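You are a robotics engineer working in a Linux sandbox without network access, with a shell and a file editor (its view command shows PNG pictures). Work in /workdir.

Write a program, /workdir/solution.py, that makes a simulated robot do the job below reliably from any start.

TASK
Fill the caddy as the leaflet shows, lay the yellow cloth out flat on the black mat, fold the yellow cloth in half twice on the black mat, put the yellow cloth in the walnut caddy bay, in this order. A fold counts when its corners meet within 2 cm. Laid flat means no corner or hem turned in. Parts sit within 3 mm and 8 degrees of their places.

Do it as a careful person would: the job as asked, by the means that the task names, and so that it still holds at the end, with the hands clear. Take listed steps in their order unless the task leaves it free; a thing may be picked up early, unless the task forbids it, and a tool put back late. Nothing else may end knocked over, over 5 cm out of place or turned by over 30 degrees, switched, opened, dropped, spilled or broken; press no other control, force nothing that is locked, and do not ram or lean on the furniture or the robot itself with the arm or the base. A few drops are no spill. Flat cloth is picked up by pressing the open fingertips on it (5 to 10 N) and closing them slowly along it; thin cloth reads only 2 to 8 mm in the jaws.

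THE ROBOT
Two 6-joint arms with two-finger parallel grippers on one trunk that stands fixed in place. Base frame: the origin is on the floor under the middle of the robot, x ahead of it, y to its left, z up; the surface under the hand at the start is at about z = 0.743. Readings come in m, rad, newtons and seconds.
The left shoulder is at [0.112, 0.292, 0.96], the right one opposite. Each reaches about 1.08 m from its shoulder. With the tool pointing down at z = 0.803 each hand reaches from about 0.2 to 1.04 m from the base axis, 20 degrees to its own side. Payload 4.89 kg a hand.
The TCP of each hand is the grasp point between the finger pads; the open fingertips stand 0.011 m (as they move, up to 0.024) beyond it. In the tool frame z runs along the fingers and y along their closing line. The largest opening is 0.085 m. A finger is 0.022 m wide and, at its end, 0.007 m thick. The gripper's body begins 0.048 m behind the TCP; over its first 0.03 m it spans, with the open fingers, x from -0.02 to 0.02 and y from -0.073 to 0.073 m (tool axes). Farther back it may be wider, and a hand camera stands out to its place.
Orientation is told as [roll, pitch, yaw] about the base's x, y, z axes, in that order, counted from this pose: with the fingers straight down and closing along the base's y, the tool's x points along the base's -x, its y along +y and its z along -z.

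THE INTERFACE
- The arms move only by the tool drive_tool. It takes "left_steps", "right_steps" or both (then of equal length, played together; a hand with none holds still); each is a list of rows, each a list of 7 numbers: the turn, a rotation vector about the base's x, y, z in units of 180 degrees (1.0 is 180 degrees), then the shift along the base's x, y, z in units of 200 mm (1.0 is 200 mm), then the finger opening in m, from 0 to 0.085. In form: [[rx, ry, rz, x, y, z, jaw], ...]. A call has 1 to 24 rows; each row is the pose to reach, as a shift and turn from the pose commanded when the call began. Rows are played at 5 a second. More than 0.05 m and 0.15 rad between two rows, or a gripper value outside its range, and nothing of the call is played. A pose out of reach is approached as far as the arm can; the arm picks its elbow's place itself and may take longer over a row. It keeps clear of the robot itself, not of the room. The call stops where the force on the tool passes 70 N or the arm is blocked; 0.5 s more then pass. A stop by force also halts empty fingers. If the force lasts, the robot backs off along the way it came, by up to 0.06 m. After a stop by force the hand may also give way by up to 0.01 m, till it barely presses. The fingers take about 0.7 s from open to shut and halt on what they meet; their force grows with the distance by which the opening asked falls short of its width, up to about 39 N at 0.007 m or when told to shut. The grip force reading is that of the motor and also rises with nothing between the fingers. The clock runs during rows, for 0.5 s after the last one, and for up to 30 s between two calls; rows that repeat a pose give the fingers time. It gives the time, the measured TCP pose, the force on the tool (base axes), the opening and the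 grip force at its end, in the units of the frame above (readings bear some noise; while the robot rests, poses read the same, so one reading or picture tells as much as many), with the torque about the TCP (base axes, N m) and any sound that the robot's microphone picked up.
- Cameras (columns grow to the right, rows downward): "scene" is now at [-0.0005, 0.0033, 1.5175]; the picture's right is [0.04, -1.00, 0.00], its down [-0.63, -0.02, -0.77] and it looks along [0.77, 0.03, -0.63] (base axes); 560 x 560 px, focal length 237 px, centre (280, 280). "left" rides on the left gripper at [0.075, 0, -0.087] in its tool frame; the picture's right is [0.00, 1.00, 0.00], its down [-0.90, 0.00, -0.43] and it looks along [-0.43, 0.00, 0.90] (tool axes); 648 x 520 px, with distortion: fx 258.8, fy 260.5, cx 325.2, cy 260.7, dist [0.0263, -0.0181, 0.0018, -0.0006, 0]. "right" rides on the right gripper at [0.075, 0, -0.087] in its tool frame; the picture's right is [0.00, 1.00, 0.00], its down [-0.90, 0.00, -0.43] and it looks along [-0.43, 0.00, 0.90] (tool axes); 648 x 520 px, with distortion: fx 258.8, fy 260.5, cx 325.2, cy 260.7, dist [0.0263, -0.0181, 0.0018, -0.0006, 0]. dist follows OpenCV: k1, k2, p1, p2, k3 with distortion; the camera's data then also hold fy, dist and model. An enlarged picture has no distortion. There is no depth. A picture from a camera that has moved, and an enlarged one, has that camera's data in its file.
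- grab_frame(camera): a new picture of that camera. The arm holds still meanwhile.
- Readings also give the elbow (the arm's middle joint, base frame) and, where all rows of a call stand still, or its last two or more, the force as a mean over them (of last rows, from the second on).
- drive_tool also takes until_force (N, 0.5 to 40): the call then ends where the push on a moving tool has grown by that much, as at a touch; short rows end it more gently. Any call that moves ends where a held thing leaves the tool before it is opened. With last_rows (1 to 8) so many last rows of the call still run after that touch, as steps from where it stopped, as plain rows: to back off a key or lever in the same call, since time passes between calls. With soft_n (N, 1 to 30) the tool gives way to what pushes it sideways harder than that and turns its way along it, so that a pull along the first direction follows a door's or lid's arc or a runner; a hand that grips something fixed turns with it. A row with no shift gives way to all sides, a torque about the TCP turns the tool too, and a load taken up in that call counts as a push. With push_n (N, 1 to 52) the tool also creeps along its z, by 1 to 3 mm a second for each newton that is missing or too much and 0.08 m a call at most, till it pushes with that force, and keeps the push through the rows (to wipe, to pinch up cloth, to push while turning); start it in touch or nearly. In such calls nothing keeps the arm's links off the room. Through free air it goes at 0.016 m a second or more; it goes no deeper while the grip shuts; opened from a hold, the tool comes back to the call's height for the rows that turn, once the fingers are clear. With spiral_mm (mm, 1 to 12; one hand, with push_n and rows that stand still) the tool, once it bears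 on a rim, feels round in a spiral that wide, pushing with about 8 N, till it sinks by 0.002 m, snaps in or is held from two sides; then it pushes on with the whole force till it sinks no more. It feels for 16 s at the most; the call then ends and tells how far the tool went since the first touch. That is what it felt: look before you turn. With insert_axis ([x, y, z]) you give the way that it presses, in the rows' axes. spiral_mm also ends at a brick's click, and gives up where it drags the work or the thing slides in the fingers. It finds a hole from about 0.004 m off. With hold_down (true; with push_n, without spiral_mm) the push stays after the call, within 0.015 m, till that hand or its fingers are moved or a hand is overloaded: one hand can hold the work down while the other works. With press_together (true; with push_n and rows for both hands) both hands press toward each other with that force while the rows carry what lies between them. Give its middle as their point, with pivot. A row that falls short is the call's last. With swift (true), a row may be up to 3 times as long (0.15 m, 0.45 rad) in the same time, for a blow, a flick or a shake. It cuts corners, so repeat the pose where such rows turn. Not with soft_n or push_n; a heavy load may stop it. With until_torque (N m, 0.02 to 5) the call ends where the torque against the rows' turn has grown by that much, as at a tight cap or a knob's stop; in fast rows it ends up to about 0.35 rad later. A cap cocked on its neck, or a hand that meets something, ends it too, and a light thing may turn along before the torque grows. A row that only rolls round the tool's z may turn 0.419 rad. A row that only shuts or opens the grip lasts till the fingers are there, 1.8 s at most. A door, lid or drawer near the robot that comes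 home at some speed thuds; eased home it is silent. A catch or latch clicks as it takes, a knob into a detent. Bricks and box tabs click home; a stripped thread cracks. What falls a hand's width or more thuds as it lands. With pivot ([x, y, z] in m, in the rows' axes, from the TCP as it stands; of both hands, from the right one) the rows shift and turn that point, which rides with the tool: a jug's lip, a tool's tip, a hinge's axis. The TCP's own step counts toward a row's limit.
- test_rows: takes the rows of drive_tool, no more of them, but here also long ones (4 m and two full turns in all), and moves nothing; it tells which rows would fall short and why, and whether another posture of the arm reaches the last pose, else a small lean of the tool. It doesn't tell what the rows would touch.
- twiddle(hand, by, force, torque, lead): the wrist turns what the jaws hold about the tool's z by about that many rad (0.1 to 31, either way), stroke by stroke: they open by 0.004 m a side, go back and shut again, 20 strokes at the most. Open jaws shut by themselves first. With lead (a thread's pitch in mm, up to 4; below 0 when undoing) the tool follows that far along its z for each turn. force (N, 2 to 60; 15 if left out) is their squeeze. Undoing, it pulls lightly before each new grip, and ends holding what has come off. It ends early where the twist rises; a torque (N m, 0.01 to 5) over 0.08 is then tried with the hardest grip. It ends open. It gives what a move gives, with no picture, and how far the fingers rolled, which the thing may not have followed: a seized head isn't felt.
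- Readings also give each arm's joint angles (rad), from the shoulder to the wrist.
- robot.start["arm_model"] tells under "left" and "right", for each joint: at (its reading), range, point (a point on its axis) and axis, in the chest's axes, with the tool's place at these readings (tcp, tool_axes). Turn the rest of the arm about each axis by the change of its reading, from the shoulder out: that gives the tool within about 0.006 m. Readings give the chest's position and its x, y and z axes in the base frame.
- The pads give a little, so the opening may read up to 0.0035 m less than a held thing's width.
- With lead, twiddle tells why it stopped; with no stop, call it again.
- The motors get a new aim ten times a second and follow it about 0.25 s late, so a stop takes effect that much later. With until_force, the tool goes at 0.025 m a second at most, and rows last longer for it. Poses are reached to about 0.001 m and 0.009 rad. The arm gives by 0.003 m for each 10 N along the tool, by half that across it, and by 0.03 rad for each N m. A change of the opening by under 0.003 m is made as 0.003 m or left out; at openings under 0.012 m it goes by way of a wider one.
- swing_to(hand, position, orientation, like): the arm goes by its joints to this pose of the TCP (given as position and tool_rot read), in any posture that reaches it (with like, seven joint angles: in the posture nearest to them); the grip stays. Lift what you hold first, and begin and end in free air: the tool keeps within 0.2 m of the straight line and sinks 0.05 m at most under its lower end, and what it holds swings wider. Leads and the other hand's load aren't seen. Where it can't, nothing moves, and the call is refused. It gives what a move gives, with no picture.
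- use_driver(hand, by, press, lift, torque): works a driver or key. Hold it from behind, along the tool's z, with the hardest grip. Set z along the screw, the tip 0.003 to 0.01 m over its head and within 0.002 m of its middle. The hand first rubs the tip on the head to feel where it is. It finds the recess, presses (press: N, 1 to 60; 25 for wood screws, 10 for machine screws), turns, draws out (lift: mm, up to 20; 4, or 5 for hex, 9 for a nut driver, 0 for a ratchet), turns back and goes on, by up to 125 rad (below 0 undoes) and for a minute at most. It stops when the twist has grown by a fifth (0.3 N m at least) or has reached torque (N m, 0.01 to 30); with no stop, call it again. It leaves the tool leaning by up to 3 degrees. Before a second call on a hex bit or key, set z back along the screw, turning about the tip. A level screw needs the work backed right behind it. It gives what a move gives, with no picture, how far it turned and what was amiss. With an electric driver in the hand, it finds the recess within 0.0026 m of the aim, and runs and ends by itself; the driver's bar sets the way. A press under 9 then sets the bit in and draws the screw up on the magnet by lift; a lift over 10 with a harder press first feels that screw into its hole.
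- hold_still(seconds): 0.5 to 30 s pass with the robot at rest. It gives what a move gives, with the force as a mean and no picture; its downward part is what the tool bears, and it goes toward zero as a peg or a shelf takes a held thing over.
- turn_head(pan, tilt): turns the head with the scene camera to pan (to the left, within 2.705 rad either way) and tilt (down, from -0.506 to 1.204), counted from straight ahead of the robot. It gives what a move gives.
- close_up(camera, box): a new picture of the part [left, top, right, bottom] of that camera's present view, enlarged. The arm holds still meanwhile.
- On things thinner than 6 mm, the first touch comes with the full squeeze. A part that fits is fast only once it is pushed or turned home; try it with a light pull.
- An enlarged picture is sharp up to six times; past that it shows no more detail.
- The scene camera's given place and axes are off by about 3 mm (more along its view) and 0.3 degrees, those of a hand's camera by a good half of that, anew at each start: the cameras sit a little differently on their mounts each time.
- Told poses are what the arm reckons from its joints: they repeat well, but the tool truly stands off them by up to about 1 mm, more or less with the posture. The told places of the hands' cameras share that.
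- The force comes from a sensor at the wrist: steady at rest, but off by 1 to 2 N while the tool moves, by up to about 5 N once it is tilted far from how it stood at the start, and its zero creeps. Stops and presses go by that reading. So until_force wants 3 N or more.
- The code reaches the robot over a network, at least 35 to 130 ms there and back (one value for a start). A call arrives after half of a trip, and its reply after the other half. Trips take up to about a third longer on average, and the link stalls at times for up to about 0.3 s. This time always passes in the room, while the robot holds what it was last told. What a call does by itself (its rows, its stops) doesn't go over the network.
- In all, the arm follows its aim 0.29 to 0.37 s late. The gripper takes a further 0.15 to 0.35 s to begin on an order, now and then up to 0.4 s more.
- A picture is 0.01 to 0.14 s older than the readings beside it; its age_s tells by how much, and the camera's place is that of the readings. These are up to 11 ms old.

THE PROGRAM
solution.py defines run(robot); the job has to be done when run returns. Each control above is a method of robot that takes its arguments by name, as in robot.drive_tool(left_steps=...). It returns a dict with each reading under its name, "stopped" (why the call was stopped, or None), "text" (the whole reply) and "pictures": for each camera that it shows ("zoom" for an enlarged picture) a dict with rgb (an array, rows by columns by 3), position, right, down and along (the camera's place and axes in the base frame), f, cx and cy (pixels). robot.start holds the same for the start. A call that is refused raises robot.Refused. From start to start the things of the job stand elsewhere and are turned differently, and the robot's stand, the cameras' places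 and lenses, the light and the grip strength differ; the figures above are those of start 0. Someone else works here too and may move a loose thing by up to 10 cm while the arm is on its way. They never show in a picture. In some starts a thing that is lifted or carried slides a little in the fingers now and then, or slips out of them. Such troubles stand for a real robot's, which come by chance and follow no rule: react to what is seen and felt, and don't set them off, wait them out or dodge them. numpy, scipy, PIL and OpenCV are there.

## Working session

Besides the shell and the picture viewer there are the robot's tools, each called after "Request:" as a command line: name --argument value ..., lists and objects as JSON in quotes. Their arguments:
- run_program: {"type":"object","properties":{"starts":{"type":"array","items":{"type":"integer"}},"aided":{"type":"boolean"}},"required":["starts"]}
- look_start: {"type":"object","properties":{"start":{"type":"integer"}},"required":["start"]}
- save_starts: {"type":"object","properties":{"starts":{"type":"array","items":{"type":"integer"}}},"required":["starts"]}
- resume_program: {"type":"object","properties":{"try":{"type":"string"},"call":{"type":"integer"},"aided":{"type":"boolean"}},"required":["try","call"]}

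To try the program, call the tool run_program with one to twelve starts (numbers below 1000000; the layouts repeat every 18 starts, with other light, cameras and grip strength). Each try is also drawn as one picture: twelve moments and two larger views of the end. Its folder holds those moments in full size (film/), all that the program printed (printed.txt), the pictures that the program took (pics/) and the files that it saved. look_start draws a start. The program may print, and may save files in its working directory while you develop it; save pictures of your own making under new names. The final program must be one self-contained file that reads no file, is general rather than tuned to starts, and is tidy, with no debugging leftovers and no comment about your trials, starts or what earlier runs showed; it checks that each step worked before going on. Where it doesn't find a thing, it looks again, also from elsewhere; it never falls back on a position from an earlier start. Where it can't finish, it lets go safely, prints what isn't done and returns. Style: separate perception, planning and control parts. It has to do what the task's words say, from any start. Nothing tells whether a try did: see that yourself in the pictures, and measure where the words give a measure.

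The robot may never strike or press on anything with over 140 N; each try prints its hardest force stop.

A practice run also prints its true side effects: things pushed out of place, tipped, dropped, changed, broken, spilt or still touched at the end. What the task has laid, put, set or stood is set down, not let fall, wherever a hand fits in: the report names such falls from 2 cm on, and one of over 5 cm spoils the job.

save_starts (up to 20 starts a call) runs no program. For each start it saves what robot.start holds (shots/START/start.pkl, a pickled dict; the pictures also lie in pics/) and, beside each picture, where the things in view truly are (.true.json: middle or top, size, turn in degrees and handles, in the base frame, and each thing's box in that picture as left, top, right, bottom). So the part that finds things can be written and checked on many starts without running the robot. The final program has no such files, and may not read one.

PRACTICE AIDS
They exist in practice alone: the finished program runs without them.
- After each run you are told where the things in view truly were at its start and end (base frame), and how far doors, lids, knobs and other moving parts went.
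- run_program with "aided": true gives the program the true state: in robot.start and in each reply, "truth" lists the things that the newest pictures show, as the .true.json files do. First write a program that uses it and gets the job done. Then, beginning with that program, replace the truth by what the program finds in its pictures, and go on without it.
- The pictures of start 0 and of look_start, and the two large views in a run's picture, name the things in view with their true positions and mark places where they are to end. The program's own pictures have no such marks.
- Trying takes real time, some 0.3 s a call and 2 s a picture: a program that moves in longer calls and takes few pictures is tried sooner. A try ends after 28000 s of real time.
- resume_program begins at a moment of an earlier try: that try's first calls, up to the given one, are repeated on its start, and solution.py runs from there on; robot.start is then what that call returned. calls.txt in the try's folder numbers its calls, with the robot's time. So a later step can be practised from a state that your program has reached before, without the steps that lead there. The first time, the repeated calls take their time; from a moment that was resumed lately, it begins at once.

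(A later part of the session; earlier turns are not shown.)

```bash
cd /workdir; cat src/f_cloth.py src/b9z_plan_cloth.py
```

```text
# =============================================================================
# The job, third stage: laying the cloth out flat
# =============================================================================

def gaze(rig, hand, spot, lean, distance):
    """The pose from which a hand's camera looks past its fingers at a spot on the mat."""
    axes = tool_axes(-OUTWARD[hand] * np.pi / 2, lean)
    eye = at_height(spot, MAT_Z) - distance * axes @ unit([-0.12, 0.0, 1.0])
    return Pose(eye - axes @ rig.mount[hand].p, axes)


def scan(rig, world, hand, spot, half=0.24, distance=0.46):
    """The relief of the cloth round a spot, from two pictures of a free hand's camera."""
    arm = rig.arm[hand]
    outward = heading(arm.azimuth(at_height(spot, MAT_Z)))
    for extra in np.arange(0.0, 0.9, 0.04):
        poses = [gaze(rig, hand, spot, outward * extra + (side * 0.13, 0.0), distance) for side in (1, -1)]
        if arm.reaches(*poses) and all(rig.gap({hand: (pose, MAX_JAW)}) > 0.03 for pose in poses):
            break
    views = []
    for pose in sorted(poses, key=lambda pose: dist(pose.p, rig.aim[hand].p)):
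        rig.move({hand: [risen(rig, hand, TRAVEL_Z), pose]}, jaw=MAX_JAW, speed=0.24, spin=0.72, settle=2)
        views.append(rig.zoom(hand, corners_of(spot[:2], (1.7 * half, 1.7 * half), MAT_Z)))
    return Relief(views, world.bench, spot, half)


def locate_cloth(rig, world):
    """The middle of the cloth as the scene camera sees it."""
    step_aside(rig, *HANDS)
    table = world.bench.mat.to_base(corners_of((0.1, 0.0), (0.7, 1.25), TABLE_Z))
    view = rig.zoom("scene", table)
    patch = largest_patch(cloth_mask(view) & silhouette(view, level_pose(0, 0, 0), [table], grow=15))
    if patch.sum() < 150:
        raise Unfinished("the cloth was not found")
    return view.on_plane(np.argwhere(patch)[:, ::-1], MAT_Z + 0.01).mean(0)[:2]


def has_cloth(rig, hand):
    return rig.width(hand) > 0.0007


def pinch_up(rig, holds):
    """Presses the open fingertips on the cloth and closes them along it. Returns whether all these hands got it."""
    ways = {}
    for hold in holds:
        hand, rig.jaw[hold.hand] = hold.hand, hold.pinch.jaw
        over = rig.arm[hand].leaning(at_height(hold.pose.p, TRAVEL_Z - 0.03), *yaw_and_lean(hold.pose.axes), spare=0.003)
        ways[hand] = [risen(rig, hand, TRAVEL_Z - 0.03), over, hold.pose.raised(hold.pinch.top + 0.02)]
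    if rig.move(ways) or rig.move({hold.hand: hold.pose.raised(0.008) for hold in holds}, speed=0.06):
        return False
    shares = (1, 1, 1, 1, 1, *np.linspace(1, 0, 7)[1:], 0, 0)
    rig.play({hold.hand: [(rig.aim[hold.hand], hold.pinch.jaw * share) for share in shares] for hold in holds}, push_n=7)
    note('pinch', w=[(h.hand, rig.width(h.hand), round((rig.pose(h.hand).p[2] - h.pose.p[2]) * 1000, 1), round(h.pinch.flaw, 1)) for h in holds])
    rig.move({hold.hand: rig.aim[hold.hand].raised(0.03) for hold in holds}, speed=0.1)
    return all(has_cloth(rig, hold.hand) for hold in holds)


def release(rig, *hands):
    """Lets the cloth go and lifts these hands clear."""
    rig.set_jaws(hands, PINCH_JAW, rows=3)
    rig.move({hand: risen(rig, hand, rig.aim[hand].p[2] + 0.07) for hand in hands}, speed=0.15)


def follow(rig, path, **options):
    return rig.move({hand: [poses[hand] for poses in path] for hand in path[0]}, **options)


def drag_out(rig, world, hold):
    """Lets the cloth hang from one hand and draws it out over the mat, toward that hand's side."""
    hand, mat, arm = hold.hand, world.bench.mat, rig.arm[hold.hand]
    tail, head = (mat.to_base([x, y * OUTWARD[hand], 0.0])[:2] for x, y in ((0.05, -0.15), (-0.1, 0.2)))
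    yaw = bearing(tail - head) + hold.twist
    start = over_fingertips(arm, at_height(fingertips(rig.aim[hand]), MAT_Z + 0.3), yaw_and_lean(rig.aim[hand].axes)[0])
    path = [over_fingertips(arm, at_height(tail + share * (head - tail), MAT_Z + z), yaw)
            for share, z in ((0.0, 0.42), (0.05, 0.38), (0.55, 0.19), (1.0, 0.07))]
    step_aside(rig, *(other for other in HANDS if other != hand))
    rig.move({hand: [start, path[0]]}, speed=0.22, settle=2)
    rig.move({hand: path[1:]}, speed=0.16)
    return tail + 0.3 * (head - tail)


def stretch(rig):
    """Draws the hands apart till the cloth between them is taut. Returns their span."""
    line = unit(rig.aim[LEFT].p - rig.aim[RIGHT].p) * (1, 1, 0)
    room_left = (CLOTH_SIDE * 1.42 - hands_span(rig)) / 2
    rig.move({hand: rig.aim[hand].shifted(line * OUTWARD[hand] * room_left) for hand in HANDS}, speed=0.025, until_force=3.5)
    return hands_span(rig)


def hands_span(rig):
    return dist(*(fingertips(rig.pose(hand)) for hand in HANDS))


def lay(rig, world, holds, way):
    """Lifts the cloth by two holds, stretches it and draws it down over the mat. Returns the span held."""
    mat, arms = world.bench.mat, rig.arm
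    follow(rig, raising_path(arms, rig.aim, mat.p, HANG_Z), speed=0.2)
    span = stretch(rig) if all(has_cloth(rig, hand) for hand in HANDS) else hands_span(rig)
    spread = np.pi / 4 if span < CLOTH_SIDE else 1.2
    yaws = {hand: trailing(hand, way, spread) + holds[hand].twist for hand in HANDS}

    def poses(x, z):
        return pair_poses(arms, mat.to_base([way * x, max(0.0, span / 2 - 0.16), 0.0]), np.pi / 2, span, MAT_Z + z, yaws)

    span -= 0.015
    follow(rig, [poses(0.0, HANG_Z - MAT_Z)])
    if all(has_cloth(rig, hand) for hand in HANDS):
        span = stretch(rig) - 0.004
    note('stretched', span=round(span, 3), w=[rig.width(h) for h in HANDS], way=way)
    follow(rig, [poses(-0.17, 0.29)], speed=0.15, settle=2)
    follow(rig, [poses(x, z) for x, z in ((-0.15, 0.26), (-0.02, 0.13), (0.085, 0.045), (0.078, 0.025), (0.07, 0.008))], speed=0.12)
    return span


def lay_by_hem(rig, world, holds, way):
    """Lifts the cloth by the two ends of a hem and draws it down over the mat."""
    mat, arms = world.bench.mat, rig.arm
    span = dist(*(hold.pinch.spot for hold in holds.values()))
    follow(rig, raising_path(arms, rig.aim, mat.p, HANG_Z), speed=0.2)
    follow(rig, hem_path(arms, mat, way, span, [(-0.18, 0.26, 0.0)]), speed=0.15, settle=3)
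    follow(rig, hem_path(arms, mat, way, span, [(-0.16, 0.215, 0.0), (-0.04, 0.11, 0.1), (0.06, 0.045, 0.2)]), speed=0.12, settle=1)
    follow(rig, hem_path(arms, mat, way, span, [(0.054, 0.022, 0.2), (0.042, 0.005, 0.1)]), speed=0.06, settle=1)
    release(rig, *HANDS)


def stroke(rig, presses):
    """Presses the shut fingertips on the cloth and draws them along the mat."""
    ways = {hand: [risen(rig, hand, TRAVEL_Z - 0.03),
                   rig.arm[hand].leaning(at_height(press.pose.p, TRAVEL_Z - 0.05), *yaw_and_lean(press.pose.axes), spare=0.003),
                   press.pose.raised(press.top + 0.015)] for hand, press in presses.items()}
    if not (rig.move(ways, jaw=0.0) or rig.move({hand: press.pose.raised(0.005) for hand, press in presses.items()}, speed=0.06)):
        count = int(max(np.linalg.norm(press.shift) for press in presses.values()) / 0.008) + 2
        shares = (0, 0, 0, 0, *np.linspace(0, 1, count), 1)
        rig.play({hand: [(rig.aim[hand].shifted(press.shift * share), 0.0) for share in shares] for hand, press in presses.items()}, push_n=7)
    rig.move({hand: risen(rig, hand, MAT_Z + 0.12) for hand in presses})


def survey_cloth(rig, world, spot, hands=HANDS):
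    """The cloth's relief round a spot, seen by the nearest of these hands."""
    viewer = min(hands, key=lambda hand: dist(rig.arm[hand].base[:2], spot))
    step_aside(rig, *(hand for hand in hands if hand != viewer))
    return scan(rig, world, viewer, spot)


def is_flat(square, relief):
    return square.gaps.max() < 0.0065 and np.percentile(relief.height[relief.mask], 99.5) < 0.009


def is_on_mat(points, mat):
    return np.abs(mat.to_local(np.column_stack([points, np.zeros(len(points))]))[:, :2]).max() < MAT_SIDE / 2


def open_up(rig, world, relief, anchor):
    """One step from a heap toward an open cloth. Returns the hold that is kept, if any, and where the cloth lies."""
    mat, obstacles = world.bench.mat, world.obstacles()
    free = [hand for hand in HANDS if anchor is None or hand != anchor.hand]
    corners = [corner for corner in find_corners(relief) if anchor is None or dist(corner.tip, rig.aim[anchor.hand].p[:2]) > 0.15]
    pinches = [pinch for corner in corners[:5] for pinch in pinches_at(corner, relief)]
    options = {hand: holds_for(hand, rig.arm[hand], pinches, obstacles) for hand in free}
    if anchor is not None:
        options[anchor.hand] = [replace(anchor, pose=rig.aim[anchor.hand], cost=0.0)]
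    good = {hand: [hold for hold in found if hold.pinch.flaw < 5.0 or anchor] for hand, found in options.items()}
    plan = plan_pair(rig.arm, good, mat, obstacles) if anchor is None or anchor.pinch.flaw < 5.0 else None
    chosen = [hold for hand, hold in plan[1].items() if hand in free] if plan else sorted(
        (hold for hand in free for hold in options[hand] if rig.gap({hand: (hold.pose, PINCH_JAW)}) > 0.015), key=lambda h: h.cost)[:1]
    note('pair' if plan else 'kite', relief=relief, corners=corners, pinches=[hold.pinch for hold in chosen], cost=plan and round(plan[0], 1))
    step_aside(rig, *(hand for hand in free if hand not in [hold.hand for hold in chosen]))
    if not chosen or not pinch_up(rig, chosen):
        release(rig, *(free if chosen else HANDS))
        return anchor if chosen else None, relief.middle
    if plan:
        span = lay(rig, world, plan[1], plan[2])
        keep = min(plan[1].values(), key=lambda hold: hold.pinch.flaw) if span > CLOTH_SIDE else None
        release(rig, *(hand for hand in HANDS if keep is None or hand != keep.hand))
        return keep, mat.p[:2]
    if anchor is not None:
        release(rig, anchor.hand)
    return chosen[0], drag_out(rig, world, chosen[0])


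def spread_out(rig, world, rounds=40):
    """Lays the cloth out flat on the mat. Returns the square that it covers."""
    mat, obstacles = world.bench.mat, world.obstacles()
    anchor, spot, lack, held = None, locate_cloth(rig, world), np.inf, np.zeros(2)
    for _ in range(rounds):
        relief = survey_cloth(rig, world, spot, [hand for hand in HANDS if anchor is None or hand != anchor.hand])
        if anchor is None and relief.area > 0.55 * CLOTH_SIDE ** 2:
            square = fit_square(relief)
            gaps = [int(g * 1000) for g in square.gaps.max(1)]
            if is_flat(square, relief) and is_on_mat(square.corners, mat):
                note('flat', relief=relief, gaps=gaps)
                return square
            presses = None
            if is_flat(square, relief):
                presses = plan_centring(rig.arm, relief, square, mat, obstacles)
            elif square.gaps.mean() < 0.85 * lack and np.sort(square.gaps[:, 3:-3].max(1))[0] < 0.012:
                presses = plan_stroke(rig.arm, relief, square, obstacles)
            if presses:
                note('stroke', relief=relief, gaps=gaps, presses=presses)
                stroke(rig, presses)
                spot, lack = mat.p[:2], square.gaps.mean()
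                continue
            plan = plan_hem_lay(rig.arm, relief, mat, obstacles, lambda hem: 2.0 * max(0.0, -hem.inward @ held))
            if plan:
                _, holds, way = plan
                note('hem', relief=relief, gaps=gaps, pinches=[hold.pinch for hold in holds.values()], cost=round(plan[0], 1), way=way)
                if pinch_up(rig, list(holds.values())):
                    lay_by_hem(rig, world, holds, way)
                else:
                    release(rig, *HANDS)
                spot, lack, held = mat.p[:2], np.inf, np.array([way, 0.0])
                continue
        anchor, spot = open_up(rig, world, relief, anchor)
        lack = np.inf
    raise Unfinished("the cloth could not be laid flat")


# =============================================================================
# Planning: pinching and carrying the cloth
# =============================================================================

PINCH_JAW, WIDE_JAW = 0.042, 0.052
TAIL = 0.015
HANG_Z = MAT_Z + CLOTH_SIDE - 0.01
FINGER_WIDTH, FINGER_THICKNESS = 0.022, 0.007


@dataclass
class Pinch:
    """Where to pinch the cloth up: the jaws close along closing, and the corner's diagonal runs along inward."""
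    spot: np.ndarray
    closing: np.ndarray
    inward: np.ndarray
    ground: float
    top: float
    flaw: float
    jaw: float = PINCH_JAW


def footprints(spot, closing, jaw, margin):
    """Points under each of the two fingertips."""
    offsets = [[side * depth * closing + width * across(closing)
                for depth in (jaw / 2, jaw / 2 + FINGER_THICKNESS + margin)
                for width in (-FINGER_WIDTH / 2 - margin, 0.0, FINGER_WIDTH / 2 + margin)] for side in (-1, 1)]
    return np.asarray(spot)[..., None, None, :] + np.array(offsets)


def pinches_at(corner, relief, jaw=PINCH_JAW):
    """Pinches across either edge of a corner or along its diagonal, as near its tip as both fingertips are on cloth."""
    spots = Grid.around(corner.tip, 0.06, 0.0015).points(0.0)[..., :2].reshape(-1, 2)
    pinches = []
    for closing, penalty in ((across(corner.edges[0]), 0.0), (-across(corner.edges[1]), 0.0), (corner.inward, 1.0)):
        covered = relief.at(relief.mask, footprints(spots, closing, jaw, 0.0015)).min((1, 2)) > 0.5
        if covered.any():
            depth = np.where(covered, np.linalg.norm(spots - corner.tip - closing * jaw / 2, axis=1), np.inf)
            spot = spots[np.argmin(depth)]
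            under = footprints(spot, closing, jaw, 0.0)
            heights, grounds = relief.at(relief.height, under), relief.at(relief.ground, under)
            flaw = penalty + depth.min() / 0.02 + heights.mean(1).max() / 0.015 + np.ptp(grounds) / 0.002
            pinches.append(Pinch(spot, closing, corner.inward, grounds.max(), heights.max(), corner.flaw + flaw, jaw))
    return pinches


def pinches_across(hem, relief, jaw=WIDE_JAW):
    """A pinch across a hem near each of its ends, where the cloth lies low under both fingertips; or None."""
    pinches = []
    for end, along in zip(hem.ends, (hem.along, -hem.along)):
        insets = np.arange(0.008, 0.08, 0.001)
        spots = end + np.outer(insets, along) + hem.inward * (TAIL + (jaw + FINGER_THICKNESS) / 2)
        covered = relief.at(relief.mask, footprints(spots, hem.inward, jaw, 0.003)).min((1, 2)) > 0.5
        under = footprints(spots, hem.inward, jaw, 0.0)
        heights, grounds = relief.at(relief.height, under), relief.at(relief.ground, under)
        flaws = np.where(covered, insets / 0.015 + np.maximum(heights.mean(2).max(1) - 0.005, 0) / 0.004, np.inf)
        best = np.argmin(flaws)
        if not covered[best]:
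            return None
        pinches.append(Pinch(spots[best], hem.inward, hem.inward, grounds[best].max(), heights[best].max(), flaws[best], jaw))
    return pinches


def fingertip_pose(arm, spot, z, yaw, jaw):
    """The pose with both fingertips down at a spot, leaning about the closing line as far as the reach asks."""
    side = heading(yaw) * np.sign(heading(yaw) @ heading(arm.azimuth(at_height(spot, z))))
    for lean in np.arange(0.0, 0.65, 0.05):
        axes = tool_axes(yaw, side * lean)
        pose = Pose(at_height(spot, z + FINGER_WIDTH / 2 * np.sin(lean)) - axes[:, 2] * fingertip_reach(jaw), axes)
        if arm.spare(pose) > 0.004 and arm.spare(pose.raised(0.04)) > 0.002:
            return pose
    return None


@dataclass
class Hold:
    """A hand's hold on the cloth: its pose at the pinch, and its yaw less the bearing of the corner's diagonal."""
    hand: str
    pinch: Pinch
    pose: Pose
    twist: float
    cost: float


def holds_for(hand, arm, pinches, obstacles):
    """The ways in which a hand can make these pinches, the best first."""
    found = []
    for pinch, side in itertools.product(pinches, (-1, 1)):
        yaw = bearing(pinch.closing) + side * np.pi / 2
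        pose = fingertip_pose(arm, pinch.spot, pinch.ground, yaw, pinch.jaw)
        if pose is not None and room(arm, hand_body(pinch.jaw), pose, obstacles) > 0.004:
            twist = yaw - bearing(pinch.inward)
            camera_inward = max(0.0, OUTWARD[hand] * np.sin(twist - OUTWARD[hand] * np.pi / 2))
            found.append(Hold(hand, pinch, pose, twist, pinch.flaw + 3 * strain(arm, pose) + 0.5 * camera_inward))
    return sorted(found, key=lambda hold: hold.cost)


def trailing(hand, way, spread=np.pi / 4):
    """The bearing of a held corner's diagonal while the cloth is laid toward way (+1: ahead, -1: back) by both hands."""
    return bearing([-way * np.cos(spread), -OUTWARD[hand] * np.sin(spread)])


def pair_poses(arms, centre, line, span, z, yaws):
    """Both hands a span apart with their fingertips at height z; line is the bearing from the right to the left one."""
    poses = {}
    for hand in HANDS:
        tips = at_height(np.asarray(centre[:2]) + heading(line) * OUTWARD[hand] * span / 2, z)
        poses[hand] = over_fingertips(arms[hand], tips, yaws[hand])
    return poses


def over_fingertips(arm, tips, yaw, lean=(0.0, 0.0), toward=None):
    """The pose with the shut fingertips at this point, leaning away from the shoulder no more than the reach asks."""
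    outward = heading(arm.azimuth(tips)) if toward is None else toward
    frames = (tool_axes(yaw, lean + outward * extra) for extra in np.arange(0.0, 1.2, 0.04))
    poses = [Pose(tips - axes[:, 2] * fingertip_reach(0.0), axes) for axes in frames]
    return next((pose for pose in poses if arm.spare(pose) > 0.006), max(poses, key=arm.spare))


def fingertips(pose):
    return pose.to_base([0.0, 0.0, fingertip_reach(0.0)])


def raising_path(arms, poses, centre, z):
    """Brings two hands from these poses up and side by side, without pulling the cloth between them."""
    left, right = (fingertips(poses[hand])[:2] for hand in HANDS)
    line, span = bearing(left - right), dist(left, right)
    yaws = {hand: arms[hand].angles(poses[hand])[0] for hand in HANDS}
    swing = wrap(np.pi / 2 - line)
    return [pair_poses(arms, (left + right) / 2 * (1 - share) + centre[:2] * share, line + swing * share, span - 0.003,
                       MAT_Z + 0.06 + (z - MAT_Z - 0.06) * height, {hand: yaws[hand] + swing * share for hand in HANDS})
            for share, height in ((0.0, 0.0), (0.15, 0.35), (0.4, 0.65), (0.7, 0.9), (1.0, 1.0))]


def path_is_clear(arms, path, obstacles):
    """Whether both hands can follow a path of pose pairs, clear of the things and each other, and without unwinding."""
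    for before, poses in zip(path[:1] + path, path):
        if capsule_gap(*(arms[hand].capsules(poses[hand], 0.0) for hand in HANDS)) < ARM_GAP + 0.004:
            return False
        for hand, arm in arms.items():
            unwinds = abs(arm.angles(poses[hand])[0] - arm.angles(before[hand])[0]) > np.pi
            if unwinds or room(arm, hand_body(0.0), poses[hand], obstacles) < 0.004:
                return False
    return True


def plan_pair(arms, options, mat, obstacles):
    """The best two holds for laying the cloth, among {hand: [Hold]}, and the way in which to lay it; or None."""
    plans = []
    for left, right, way in itertools.product(options[LEFT], options[RIGHT], (-1, 1)):
        line = fingertips(left.pose)[:2] - fingertips(right.pose)[:2]
        swing = wrap(np.pi / 2 - bearing(line))
        if np.linalg.norm(line) < 0.1 or abs(swing) > 1.9:
            continue
        turns = [wrap(trailing(hold.hand, way) + hold.twist - yaw_and_lean(hold.pose.axes)[0] - swing) for hold in (left, right)]
        cost = left.cost + right.cost + 0.8 * abs(swing) + 1.2 * np.abs(turns).sum() + 60 * max(0.0, np.linalg.norm(line) - 0.27)
        plans.append((cost, {LEFT: left, RIGHT: right}, way))
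    for cost, holds, way in sorted(plans, key=lambda plan: plan[0])[:60]:
        poses = {hand: hold.pose for hand, hold in holds.items()}
        if capsule_gap(*(arms[hand].capsules(poses[hand], PINCH_JAW) for hand in HANDS)) < ARM_GAP + 0.004:
            continue
        turned = pair_poses(arms, mat.p, np.pi / 2, 0.24, HANG_Z, {h: trailing(h, way) + holds[h].twist for h in HANDS})
        if path_is_clear(arms, [poses, *raising_path(arms, poses, mat.p, HANG_Z), turned], obstacles):
            return cost, holds, way
    return None


def hem_path(arms, mat, way, span, stages):
    """Pose pairs that hold a hem across the mat, from (distance along the way, height, lean toward the way) stages."""
    return [{hand: over_fingertips(arms[hand], mat.to_base([way * x, OUTWARD[hand] * span / 2, MAT_Z + z]),
                                   -OUTWARD[hand] * np.pi / 2, np.array([way * lean, 0.0]), toward=np.array([1.0, 0.0]))
             for hand in HANDS} for x, z, lean in stages]


def plan_hem_lay(arms, relief, mat, obstacles, shun):
    """The best hem to lay the cloth by, as its cost, two holds and the way in which to lay it; or None."""
    plans = []
    for hem, way in itertools.product(find_hems(relief), (-1, 1)):
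        pinches = pinches_across(hem, relief)
        swing = wrap(bearing([-way, 0.0]) - bearing(hem.inward))
        if pinches is None or abs(swing) > 1.9:
            continue
        holds = {}
        for hand, pinch in zip(HANDS, pinches[::-way]):
            pose = fingertip_pose(arms[hand], pinch.spot, pinch.ground, -OUTWARD[hand] * np.pi / 2 - swing, pinch.jaw)
            if pose is not None and room(arms[hand], hand_body(pinch.jaw), pose, obstacles) > 0.004:
                holds[hand] = Hold(hand, pinch, pose, 0.0, pinch.flaw + 2 * np.hypot(*yaw_and_lean(pose.axes)[1]))
        if len(holds) == 2 and dist(*(pinch.spot for pinch in pinches)) > 0.14:
            cost = sum(hold.cost for hold in holds.values()) + abs(CLOTH_SIDE - hem.length) / 0.01 + 4 * max(0.0, 1 - hem.share)
            plans.append((cost + 0.8 * abs(swing) + shun(hem), holds, way))
    for cost, holds, way in sorted(plans, key=lambda plan: plan[0]):
        poses = {hand: hold.pose for hand, hold in holds.items()}
        apart = capsule_gap(*(arms[hand].capsules(poses[hand], WIDE_JAW) for hand in HANDS)) > ARM_GAP + 0.004
        if apart and path_is_clear(arms, [poses, *raising_path(arms, poses, mat.p, HANG_Z)], obstacles):
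            return cost, holds, way
    return None


@dataclass
class Press:
    """Shut fingertips pressed on the cloth at a pose, over cloth this high, and drawn along by a shift."""
    pose: Pose
    top: float
    shift: np.ndarray
    cost: float


def press_near(arm, relief, point, shift, obstacles):
    """The best way for a hand to press on low cloth near a point and draw it by a shift; or None."""
    spots = Grid.around(point, 0.045, 0.002).points(0.0)[..., :2].reshape(-1, 2)
    depths = relief.at(ndimage.distance_transform_edt(relief.mask) * relief.grid.step, spots)
    tops = relief.at(cv2.dilate(relief.height, disc(5)), spots)
    costs = np.where(depths > 0.011, np.linalg.norm(spots - point, axis=1) / 0.015 + tops / 0.012, np.inf)
    best = np.argmin(costs)
    presses = []
    for yaw in bearing(shift) + np.arange(4) * np.pi / 2:
        ends = [fingertip_pose(arm, spots[best] + share * shift, relief.at(relief.ground, spots[best]), yaw, 0.0) for share in (0, 1)]
        if all(ends) and np.isfinite(costs[best]):
            share = int(strain(arm, ends[1]) > strain(arm, ends[0]))
            pose = ends[share].shifted(-share * at_height(shift, 0))
            if all(room(arm, hand_body(0.0), pose.shifted(at_height(shift, 0) * k), obstacles) > 0.004 for k in (0, 1)):
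                facing = abs(np.cos(yaw - bearing(shift))) + 0.3 * np.sin(yaw) * np.sign(arm.base[1])
                presses.append(Press(pose, tops[best], at_height(shift, 0), costs[best] + 3 * strain(arm, pose) + 0.3 * facing))
    return min(presses, key=lambda press: press.cost, default=None)


def plan_presses(arms, relief, choices, obstacles):
    """The best way for both hands to make one of these choices, each a cost and two (point, shift) pairs; or None."""
    plans = []
    for (cost, *jobs), hands in itertools.product(choices, (HANDS, HANDS[::-1])):
        presses = {hand: press_near(arms[hand], relief, *job, obstacles) for hand, job in zip(hands, jobs)}
        if all(presses.values()) and all(
                capsule_gap(*(arms[hand].capsules(press.pose.shifted(press.shift * share), 0.0) for hand, press in presses.items())) > 0.02
                for share in (0, 1)):
            plans.append((cost + sum(press.cost for press in presses.values()), presses))
    return min(plans, key=lambda plan: plan[0], default=(0, None))[1]


def plan_stroke(arms, relief, square, obstacles):
    """Presses that draw out the side of the cloth that falls shortest, or one place of it against a hold."""
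    side = np.argmax(np.sort(square.gaps, axis=1)[:, 14:].mean(1))
    ends, outward = [side, (side + 1) % 4], square.outward(side)
    lacks = square.corners - square.tips
    middle = square.gaps[side, 10:31].max()
    if min(lacks[ends] @ outward) > 0.015:
        jobs = [(square.tips[k], lacks[k] + 0.012 * outward + 0.004 * unit(square.corners[k] - square.pose.p[:2])) for k in ends]
        presses = plan_presses(arms, relief, [(0.0, *jobs)], obstacles)
        if presses:
            return presses
    worst = np.argmax(np.linalg.norm(lacks, axis=1))
    point, lack = square.tips[worst], lacks[worst]
    if middle > np.linalg.norm(lack):
        goal = np.linspace(*square.corners[ends], 41)[10 + np.argmax(square.gaps[side, 10:31])]
        point, lack = goal - outward * middle, outward * middle
    holds = (square.tips + np.roll(square.tips, 1, 0)) / 2
    choices = [(8 * (1 + unit(hold - point) @ unit(lack)), (point, lack + 0.012 * unit(lack)), (hold, 0.001 * unit(hold - point)))
               for hold in (*square.tips, *holds) if unit(hold - point) @ unit(lack) < -0.5 and dist(hold, point) > 0.18]
    return plan_presses(arms, relief, choices, obstacles)


def plan_centring(arms, relief, square, mat, obstacles):
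    """Presses that draw the flat cloth to the middle of the mat by its two leading corners."""
    shift = mat.p[:2] - square.pose.p[:2]
    choices = [(-8 * square.outward(side) @ unit(shift), *((square.tips[k], shift) for k in (side, (side + 1) % 4)))
               for side in range(4) if square.outward(side) @ unit(shift) > 0.3]
    return plan_presses(arms, relief, choices, obstacles)
```

```bash
cd /workdir; cat src/b4_cloth.py src/c_control.py src/d_survey.py
```

```text
# =============================================================================
# Perception: the cloth
# =============================================================================

def cloth_mask(view):
    """Where a picture shows the yellow cloth."""
    red, blue, _ = colours(view)
    mask = ((blue < -0.42) & (red > 0.03) & (red < 0.1 - 0.28 * blue) & (red < 0.33)).astype(np.uint8)
    return cv2.morphologyEx(mask, cv2.MORPH_CLOSE, np.ones((5, 5), np.uint8))


def weave(view):
    """The cloth's fine mottle at even contrast, the part of the picture where it counts, and the cloth's mask."""
    mask = cloth_mask(view) * (1 if view.hidden is None else 1 - view.hidden)
    inner = cv2.erode(mask, np.ones((5, 5), np.uint8)).astype(np.float32)

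    def blur(image, sigma):
        return cv2.GaussianBlur(image * inner, (0, 0), sigma) / (cv2.GaussianBlur(inner, (0, 0), sigma) + 1e-4)

    light = view.shades[..., :2].mean(2)
    mottle = blur(light, 0.7) - blur(light, 2.5)
    return np.dstack([inner * mottle / np.sqrt(blur(mottle ** 2, 3.0) + 1e-5), inner, mask.astype(np.float32)])


def largest_patch(mask):
    count, labels, stats, _ = cv2.connectedComponentsWithStats(mask.astype(np.uint8))
    return labels == (1 + np.argmax(stats[1:, cv2.CC_STAT_AREA]) if count > 1 else -1)


def disc(radius):
    return cv2.getStructuringElement(cv2.MORPH_ELLIPSE, (2 * radius + 1,) * 2)


class Relief:
    """The cloth from above, matched between two pictures: where it lies, and how high above the ground."""

    def __init__(self, views, bench, centre, half):
        self.views, self.grid = views, Grid.around(centre, half, 0.0015)
        feet = self.grid.points(0.0)
        self.ground = ground_z(bench, feet[..., :2])
        levels = TABLE_Z + np.concatenate([np.arange(-0.001, 0.02, 0.001), np.arange(0.02, 0.075, 0.0018)])
        weaves = [weave(view) for view in views]
        scores = np.array([self._match(weaves, z) for z in levels])
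        sure = scores.max(0) > 0.45
        self.mask = largest_patch(ndimage.binary_fill_holes(cv2.morphologyEx(
            cv2.morphologyEx(sure.astype(np.uint8), cv2.MORPH_OPEN, disc(1)), cv2.MORPH_CLOSE, disc(4))))
        nearest = ndimage.distance_transform_edt(~sure, return_distances=False, return_indices=True)
        top = ndimage.median_filter(levels[scores.argmax(0)][tuple(nearest)], 5)
        self.height = np.where(self.mask, top - self.ground, 0.0).astype(np.float32)
        self.doubtful = self.mask & ~sure
        self.seen = np.all([view.shows(view.project(self.grid.points(MAT_Z)), 3) for view in views], axis=0)
        contours, _ = cv2.findContours(self.mask.astype(np.uint8), cv2.RETR_EXTERNAL, cv2.CHAIN_APPROX_NONE)
        self.outline = even_loop(self.grid.to_xy(contours[0][:, 0]), 0.002) if contours else np.zeros((0, 2))

    def _match(self, weaves, z):
        coarse = Grid(self.grid.low, self.grid.low + self.grid.step * (np.array(self.grid.shape) + 8), self.grid.step * 8)
        cells = np.float32(np.indices(self.grid.shape)[::-1].transpose(1, 2, 0) / 8)
        first, second = (sample(image, cv2.remap(np.float32(view.project(coarse.points(z))), cells, None, cv2.INTER_LINEAR))
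                         for view, image in zip(self.views, weaves))
        both = first[..., 1] * second[..., 1]
        sums = cv2.GaussianBlur(np.dstack([first[..., 0] * second[..., 0], first[..., 0] ** 2 * both, second[..., 0] ** 2 * both]),
                                (0, 0), 3.0)
        likeness = sums[..., 0] / np.sqrt(sums[..., 1] * sums[..., 2] + 0.001)
        return np.where(np.minimum(first[..., 2], second[..., 2]) > 0.5, likeness, -1.0).astype(np.float32)

    @property
    def area(self):
        return float(self.mask.sum()) * self.grid.step ** 2

    @property
    def middle(self):
        return self.grid.to_xy(ndimage.center_of_mass(self.mask)[::-1])

    def at(self, image, xy):
        return sample(image.astype(np.float32), self.grid.to_pixels(xy))

    def heights(self, xy):
        """The cloth's heights at those of these places that it covers."""
        inside = self.at(self.mask, xy) > 0.99
        return self.at(self.height, xy)[inside] if inside.any() else np.zeros(1)


def even_loop(points, step):
    """A closed line, smoothed and marked at even steps, running counterclockwise."""
    points = ndimage.gaussian_filter1d(points, 1.2, axis=0, mode="wrap")
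    points = points if cv2.contourArea(np.float32(points), oriented=True) > 0 else points[::-1]
    loop = np.vstack([points, points[:1]])
    marks = np.concatenate([[0.0], np.cumsum(np.linalg.norm(np.diff(loop, axis=0), axis=1))])
    return np.column_stack([np.interp(np.arange(0, marks[-1], step), marks, column) for column in loop.T])


@dataclass
class Corner:
    """A point that sticks out of the cloth's outline, its two edges, and how unlike a free flat corner it is."""
    tip: np.ndarray
    edges: np.ndarray
    angle: float
    height: float
    flaw: float

    @property
    def inward(self):
        return unit(self.edges.sum(0))


def find_corners(relief):
    """The corners of the cloth's outline, the cleanest first."""
    outline, reach = relief.outline, 22
    if len(outline) < 4 * reach:
        return []
    sharpness = sum(np.sum((np.roll(outline, k, 0) + np.roll(outline, -k, 0) - 2 * outline) * inward_normals(outline), 1) / k
                    for k in (5, 10, 18))
    corners = []
    for index in np.flatnonzero((sharpness == ndimage.maximum_filter1d(sharpness, 21, mode="wrap")) & (sharpness > 0.003)):
        tip = outline[index]
        sides = [outline[(index + way * np.arange(3, reach)) % len(outline)] for way in (1, -1)]
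        edges = np.array([unit(side[-6:].mean(0) - side[:3].mean(0)) for side in sides])
        crooked = max(np.abs((side - side.mean(0)) @ across(edge)).max() for side, edge in zip(sides, edges))
        angle = (bearing(edges[1]) - bearing(edges[0])) % (2 * np.pi)
        steps = np.arange(0.003, 0.045, 0.003)
        wedge = tip + np.array([a * edges[0] + b * edges[1] for a in steps for b in steps if a + b < 0.055])
        if angle > 2.6 or relief.at(relief.seen, tip + np.array([heading(a) * 0.012 for a in range(6)])).min() < 0.5:
            continue
        heights = relief.heights(wedge)
        height = float(np.percentile(heights, 80))
        blunt = max(np.abs((tip - side.mean(0)) @ across(edge)) for side, edge in zip(sides, edges))
        flaw = abs(angle - np.pi / 2) / 0.4 + crooked / 0.004 + blunt / 0.006 + max(0.0, height - 0.003) / 0.006
        corners.append(Corner(tip, edges, float(angle), height, float(flaw)))
    return sorted(corners, key=lambda corner: corner.flaw)


def inward_normals(outline):
    tangents = np.roll(outline, -4, 0) - np.roll(outline, 4, 0)
    return tangents[:, ::-1] * (-1, 1) / np.maximum(np.linalg.norm(tangents, axis=1, keepdims=True), 1e-9)


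@dataclass
class Hem:
    """A straight stretch of the cloth's outline, with the cloth on its left."""
    ends: np.ndarray
    share: float

    @property
    def length(self):
        return dist(*self.ends)

    @property
    def along(self):
        return unit(self.ends[1] - self.ends[0])

    @property
    def inward(self):
        return across(self.along)


def find_hems(relief, shortest=0.19):
    """The long straight stretches that bound the cloth."""
    outline = relief.outline
    depths = outline @ heading(np.radians(np.arange(360)))
    weights = np.exp(-((depths.max(0) - depths) / 0.005) ** 2)
    support = weights.sum(0)
    hems = []
    for index in np.flatnonzero((support == ndimage.maximum_filter1d(support, 51, mode="wrap")) & (support > 25)):
        along = heading(np.radians(index + 90))
        near = outline[depths[:, index] > depths[:, index].max() - 0.009]
        line = np.average(outline, axis=0, weights=weights[:, index])
        stations = (near - line) @ along
        if np.ptp(stations) > shortest:
            hems.append(Hem(line + np.outer([stations.min(), stations.max()], along), len(near) * 0.002 / np.ptp(stations)))
    return hems


@dataclass
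class Square:
    """Where the cloth would lie if it were flat, the points of it nearest the four corners, and its gaps by side."""
    pose: Pose
    tips: np.ndarray
    gaps: np.ndarray

    @property
    def corners(self):
        return self.pose.to_base(corners_of((0, 0), (CLOTH_SIDE, CLOTH_SIDE), 0.0))[:, :2]

    def outward(self, side):
        return heading(bearing(self.pose.axes[:, 0]) + (side - 1) * np.pi / 2)


def fit_square(relief):
    """The square of the cloth's size that holds its outline and touches it along the greatest length."""
    outline = relief.outline
    rough = np.radians(cv2.minAreaRect(np.float32(outline))[2])
    fits = []
    for angle in rough + np.radians(np.arange(-12, 12.1, 0.5)):
        score, centre = 0.0, np.zeros(2)
        for axis in (heading(angle), heading(angle + np.pi / 2)):
            places = outline @ axis
            middles = (places.min() + places.max()) / 2 + np.arange(-0.07, 0.07, 0.0005)
            beyond = np.abs(places - middles[:, None]) - CLOTH_SIDE / 2
            scores = np.sum(np.exp(-(beyond / 0.003) ** 2) - 3 * (beyond > 0.005), axis=1)
            score, centre = score + scores.max(), centre + axis * middles[scores.argmax()]
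        fits.append((score, level_pose(*centre, wrap(angle, np.pi / 2))))
    pose = max(fits, key=lambda fit: fit[0])[1]
    corners = pose.to_base(corners_of((0, 0), (CLOTH_SIDE, CLOTH_SIDE), 0.0))[:, :2]
    sides = np.linspace(corners, np.roll(corners, -1, 0), 41, axis=1)
    tips = outline[np.argmax(outline @ (corners - pose.p[:2]).T, axis=0)]
    return Square(pose, tips, spatial.cKDTree(outline).query(sides)[0])


# =============================================================================
# Control: moves, grips and pictures
# =============================================================================

ROW_TIME = 0.2
MAX_ROWS = 24
ARM_GAP = 0.008


class Rig:
    """The robot's controls in terms of absolute poses."""

    def __init__(self, robot):
        self.robot = robot
        self.reading = robot.start
        chest = np.array(self.reading["chest position"])
        self.arm = {hand: ArmModel(robot.start["arm_model"][hand], chest) for hand in HANDS}
        self.aim = {hand: self.pose(hand) for hand in HANDS}
        self.jaw = {hand: min(self.width(hand), MAX_JAW) for hand in HANDS}
        self.lens = {camera: View(picture, camera) for camera, picture in robot.start["pictures"].items()}
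        self.mount = {hand: self.pose(hand).inverse() @ self.lens[hand].pose for hand in HANDS}
        self.errors = {}
        self.gains = {camera: grey_gain(self.lens["scene"].rgb) for camera in self.lens}

    def pose(self, hand):
        axes = Rotation.from_euler("xyz", self.reading[hand + "_tool_rot"]).as_matrix() @ FINGERS_DOWN
        return Pose(np.array(self.reading[hand + "_position"], float), axes)

    def width(self, hand):
        return self.reading[hand + "_width"]

    def force(self, hand):
        return np.array(self.reading[hand + "_wrist_force"], float)

    def rest(self, seconds=0.5):
        self.reading = self.robot.hold_still(seconds=seconds)

    def play(self, rows, **options):
        """Plays {hand: [(pose, jaw), ...]}. Returns why it was stopped, or None."""
        if self.crowding(rows):
            return "the arms would meet"
        first, count = 0, len(next(iter(rows.values())))
        while first < count:
            part = {hand: path[first:first + MAX_ROWS] for hand, path in rows.items()}
            empty = [hand for hand in HANDS if self.width(hand) < self.jaw[hand] + 0.0007]
            steps = {hand + "_steps": [self._row(hand, *row) for row in path] for hand, path in part.items()}
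            self.reading = self.robot.drive_tool(**steps, **options)
            stopped = self.reading["stopped"]
            short = False
            for hand, path in part.items():
                aim, self.jaw[hand] = path[-1]
                miss = dist(aim.p, self.pose(hand).p)
                short |= miss > 0.015 and "push_n" not in options
                self.aim[hand] = self.pose(hand) if stopped or miss > 0.004 or "push_n" in options else aim
            let_go = re.search(r"row (\d+) \((\w+) hand\): the held thing left", stopped or "")
            if let_go and let_go[2] in empty:
                first += max(1, int(let_go[1]) - 1)
            elif stopped or short:
                return stopped or "the arm fell short"
            else:
                first += MAX_ROWS
        return None

    def gap(self, row):
        """The gap between the arms with the hands of {hand: (pose, jaw)} there and any other where it is."""
        return capsule_gap(*(self.arm[hand].capsules(*row.get(hand, (self.aim[hand], self.jaw[hand]))) for hand in HANDS))

    def crowding(self, rows):
        """Whether these rows bring the arms too near each other."""
        least = min(ARM_GAP, self.gap({}) - 0.003)
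        return any(self.gap(dict(zip(rows, row))) < least for row in zip(*rows.values()))

    def _row(self, hand, pose, jaw):
        origin = self.aim[hand]
        rotvec = Rotation.from_matrix(pose.axes @ origin.axes.T).as_rotvec()
        return [float(x) for x in (*rotvec / np.pi, *(pose.p - origin.p) / 0.2, np.clip(jaw, 0.0, MAX_JAW))]

    def rows_through(self, ways, speed, spin):
        """Rows that lead each hand through its poses; the hands pass their n-th poses together."""
        rows = {hand: [self.aim[hand]] for hand in ways}
        for stage in zip(*ways.values()):
            legs = [(self.arm[hand], rows[hand][-1], goal) for hand, goal in zip(ways, stage)]
            seconds = max(max(dist(a.p, b.p) / speed, arm.turning(a, b) / spin) for arm, a, b in legs)
            for hand, (arm, a, b) in zip(ways, legs):
                rows[hand] += arm.between(a, b, max(1, int(np.ceil(seconds / ROW_TIME - 1e-6))))
        return {hand: path[1:] for hand, path in rows.items()}

    def move(self, ways, jaw=None, speed=0.22, spin=0.65, settle=0, **options):
        """Moves {hand: pose or list of poses}. Returns why it was stopped, or None."""
        ways = {hand: way if isinstance(way, list) else [way] for hand, way in ways.items()}
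        rows = self.rows_through(ways, speed, spin)
        jaws = {hand: self.jaw[hand] if jaw is None else jaw for hand in ways}
        return self.play({hand: [(pose, jaws[hand]) for pose in path + path[-1:] * settle]
                          for hand, path in rows.items()}, **options)

    def trim(self, hand, pose, tolerance=0.0004):
        """Takes out what is left between the measured pose and this one."""
        for _ in range(3):
            if dist(self.pose(hand).p, pose.p) < tolerance:
                break
            self.aim[hand] = self.pose(hand)
            self.move({hand: pose}, settle=1)

    def set_jaws(self, hands, jaw, rows=2):
        return self.play({hand: [(self.aim[hand], jaw)] * rows for hand in hands})

    def _view(self, picture, camera):
        view = View(picture, camera).corrected(self.errors)
        view.gain = self.gains[camera]
        if camera in HANDS:
            view.hidden = own_hand_mask(view, self.pose(camera), self.width(camera))
        return view

    def look(self, camera):
        return self._view(self.robot.grab_frame(camera=camera)["pictures"][camera], camera)

    def lens_at(self, camera, tool=None):
        """The camera's whole view as it stands, or as it would with its hand at this pose."""
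        lens = copy.copy(self.lens[camera])
        if camera in HANDS:
            lens.pose = (tool or self.pose(camera)) @ self.mount[camera]
        return lens.corrected(self.errors)

    def zoom(self, camera, points, margin=0.0):
        """An enlarged picture that holds these points of the base frame, as far as the camera sees them."""
        lens = self.lens_at(camera)
        pixels = np.clip(lens.project(points).reshape(-1, 2), 0, lens.size)
        half = np.max((np.ptp(pixels, axis=0) / 2 + margin) / lens.size).clip(1 / 12, 0.45) * lens.size
        centre = np.clip((pixels.min(0) + pixels.max(0)) / 2, half, lens.size - half)
        box = [int(n) for n in (*centre - half, *centre + half)]
        return self._view(self.robot.close_up(camera=camera, box=box)["pictures"]["zoom"], camera)

    def turn_head(self, pan, tilt):
        self.reading = self.robot.turn_head(pan=pan, tilt=tilt)
        self.lens["scene"] = View(self.robot.grab_frame(camera="scene")["pictures"]["scene"], "scene")


# =============================================================================
# The job, first stage: finding the fixed things and calibrating the cameras
# =============================================================================

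TRAVEL_Z = 0.92


class Unfinished(Exception):
    """A step could not be done."""


@dataclass
class Bench:
    """The level poses of the things that stay where they are."""
    mat: Pose
    caddy: Pose
    leaflet: Pose


def rest_pose(hand):
    """A pose beside the work, out of the scene camera's way."""
    return Pose(np.array([0.48, 0.5 * OUTWARD[hand], 1.06]), tool_axes())


def risen(rig, hand, z):
    """The hand's pose raised to at least this height."""
    here = rig.aim[hand]
    return rig.arm[hand].leaning(at_height(here.p, max(here.p[2], z)), *yaw_and_lean(here.axes), spare=0.003)


def step_aside(rig, *hands):
    hands = [hand for hand in hands if dist(rig.aim[hand].p, rest_pose(hand).p) > 0.01]
    if hands:
        rig.move({hand: [risen(rig, hand, TRAVEL_Z), rest_pose(hand)] for hand in hands}, speed=0.24)


def balance_on_mat(view, mat):
    """The gains that make the mat grey in this picture."""
    pixels = view.project(mat.to_base(Grid.around((0, 0), MAT_SIDE / 2 - 0.02, 0.01).points(MAT_Z)))
    return grey_gain(sample(view.rgb.astype(np.float32), pixels[view.shows(pixels)]))


def find_bench(rig):
    """Finds mat, caddy and leaflet with the scene camera, turning the head if one of them is not seen."""
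    pan, tilt = rig.reading["head pan, tilt"]
    for glance in (None, (0.0, 0.8), (0.3, 0.7), (-0.3, 0.7), (0.0, 1.0), (pan, tilt)):
        if glance:
            rig.turn_head(*glance)
        view = rig.zoom("scene", corners_of((0.8, 0.0), (0.9, 1.0), TABLE_Z))
        mat = find_mat(view)
        if mat is None:
            continue
        view.gain = rig.gains["scene"] = balance_on_mat(view, mat)
        caddy, leaflet = find_caddy(view), find_leaflet(view, mat)
        if caddy is not None and leaflet is not None:
            return Bench(mat, caddy, leaflet)
    raise Unfinished("the mat, the caddy or the leaflet was not found")


def calibrate(rig, bench):
    """Looks at the caddy's holes and the mat's edges from all round, and fits the cameras' mounts to that."""
    holes = bench.caddy.to_base([0.06, 0.0, CADDY_Z + 0.11])
    corner = bench.mat.to_base([-0.06, 0.06, MAT_Z + 0.25])
    whole_caddy = bench.caddy.to_base(corners_of((0, 0), CADDY_SIZE, CADDY_Z))
    whole_mat = bench.mat.to_base(corners_of((0, 0), (MAT_SIDE, MAT_SIDE), MAT_Z))
    scene = rig.zoom("scene", np.vstack([whole_caddy, whole_mat]), margin=6)
    views = {"mat": [scene], "caddy": [scene]}
    for yaw in (-2.2, -0.9, 0.0, 0.9, 2.2):
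        rig.move({RIGHT: rig.arm[RIGHT].leaning(holes, yaw), LEFT: rig.arm[LEFT].leaning(corner, yaw - 0.4)}, settle=2)
        views["caddy"].append(rig.zoom(RIGHT, whole_caddy, margin=10))
        views["mat"].append(rig.zoom(LEFT, whole_mat, margin=10))
    rig.move({RIGHT: rig.arm[RIGHT].leaning(bench.mat.to_base([-0.04, -0.1, MAT_Z + 0.28]), 0.0),
              LEFT: rest_pose(LEFT)}, settle=2)
    both = rig.zoom(RIGHT, np.vstack([whole_caddy, whole_mat]))
    sightings = [(view, "mat", *mat_outline(bench.mat, view.pose.p)) for view in views["mat"] + [both]]
    sightings += [(view, "caddy", *caddy_outline(HOLES)) for view in views["caddy"] + [both]]
    poses, rig.errors, shares = adjust(sightings, *first_fit(sightings, {"mat": bench.mat, "caddy": bench.caddy}))
    bench.mat, bench.caddy = poses["mat"], poses["caddy"]
    rig.gains[LEFT] = balance_on_mat(views["mat"][3], bench.mat)
    rig.gains[RIGHT] = balance_on_mat(both, bench.mat)
    return shares


def set_up(rig):
    """Finds the fixed things, with the cameras calibrated on them."""
    for _ in range(3):
        step_aside(rig, *HANDS)
        rig.errors = {}
        bench = find_bench(rig)
        shares = calibrate(rig, bench)
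        note('calibrated', shares=np.round(shares, 2))
        if np.median(shares) > 0.8:
            step_aside(rig, *HANDS)
            behind = bench.mat.to_base(corners_of((0.3, -0.03), (0.4, 0.8), TABLE_Z))
            bench.leaflet = find_leaflet(rig.zoom("scene", behind), bench.mat) or bench.leaflet
            note('bench', mat=bench.mat.p, caddy=bench.caddy.p, leaflet=bench.leaflet.p, yaw=np.degrees(bearing(bench.leaflet.axes[:, 0])))
            return bench
    raise Unfinished("the cameras could not be calibrated on the mat and the caddy")
```

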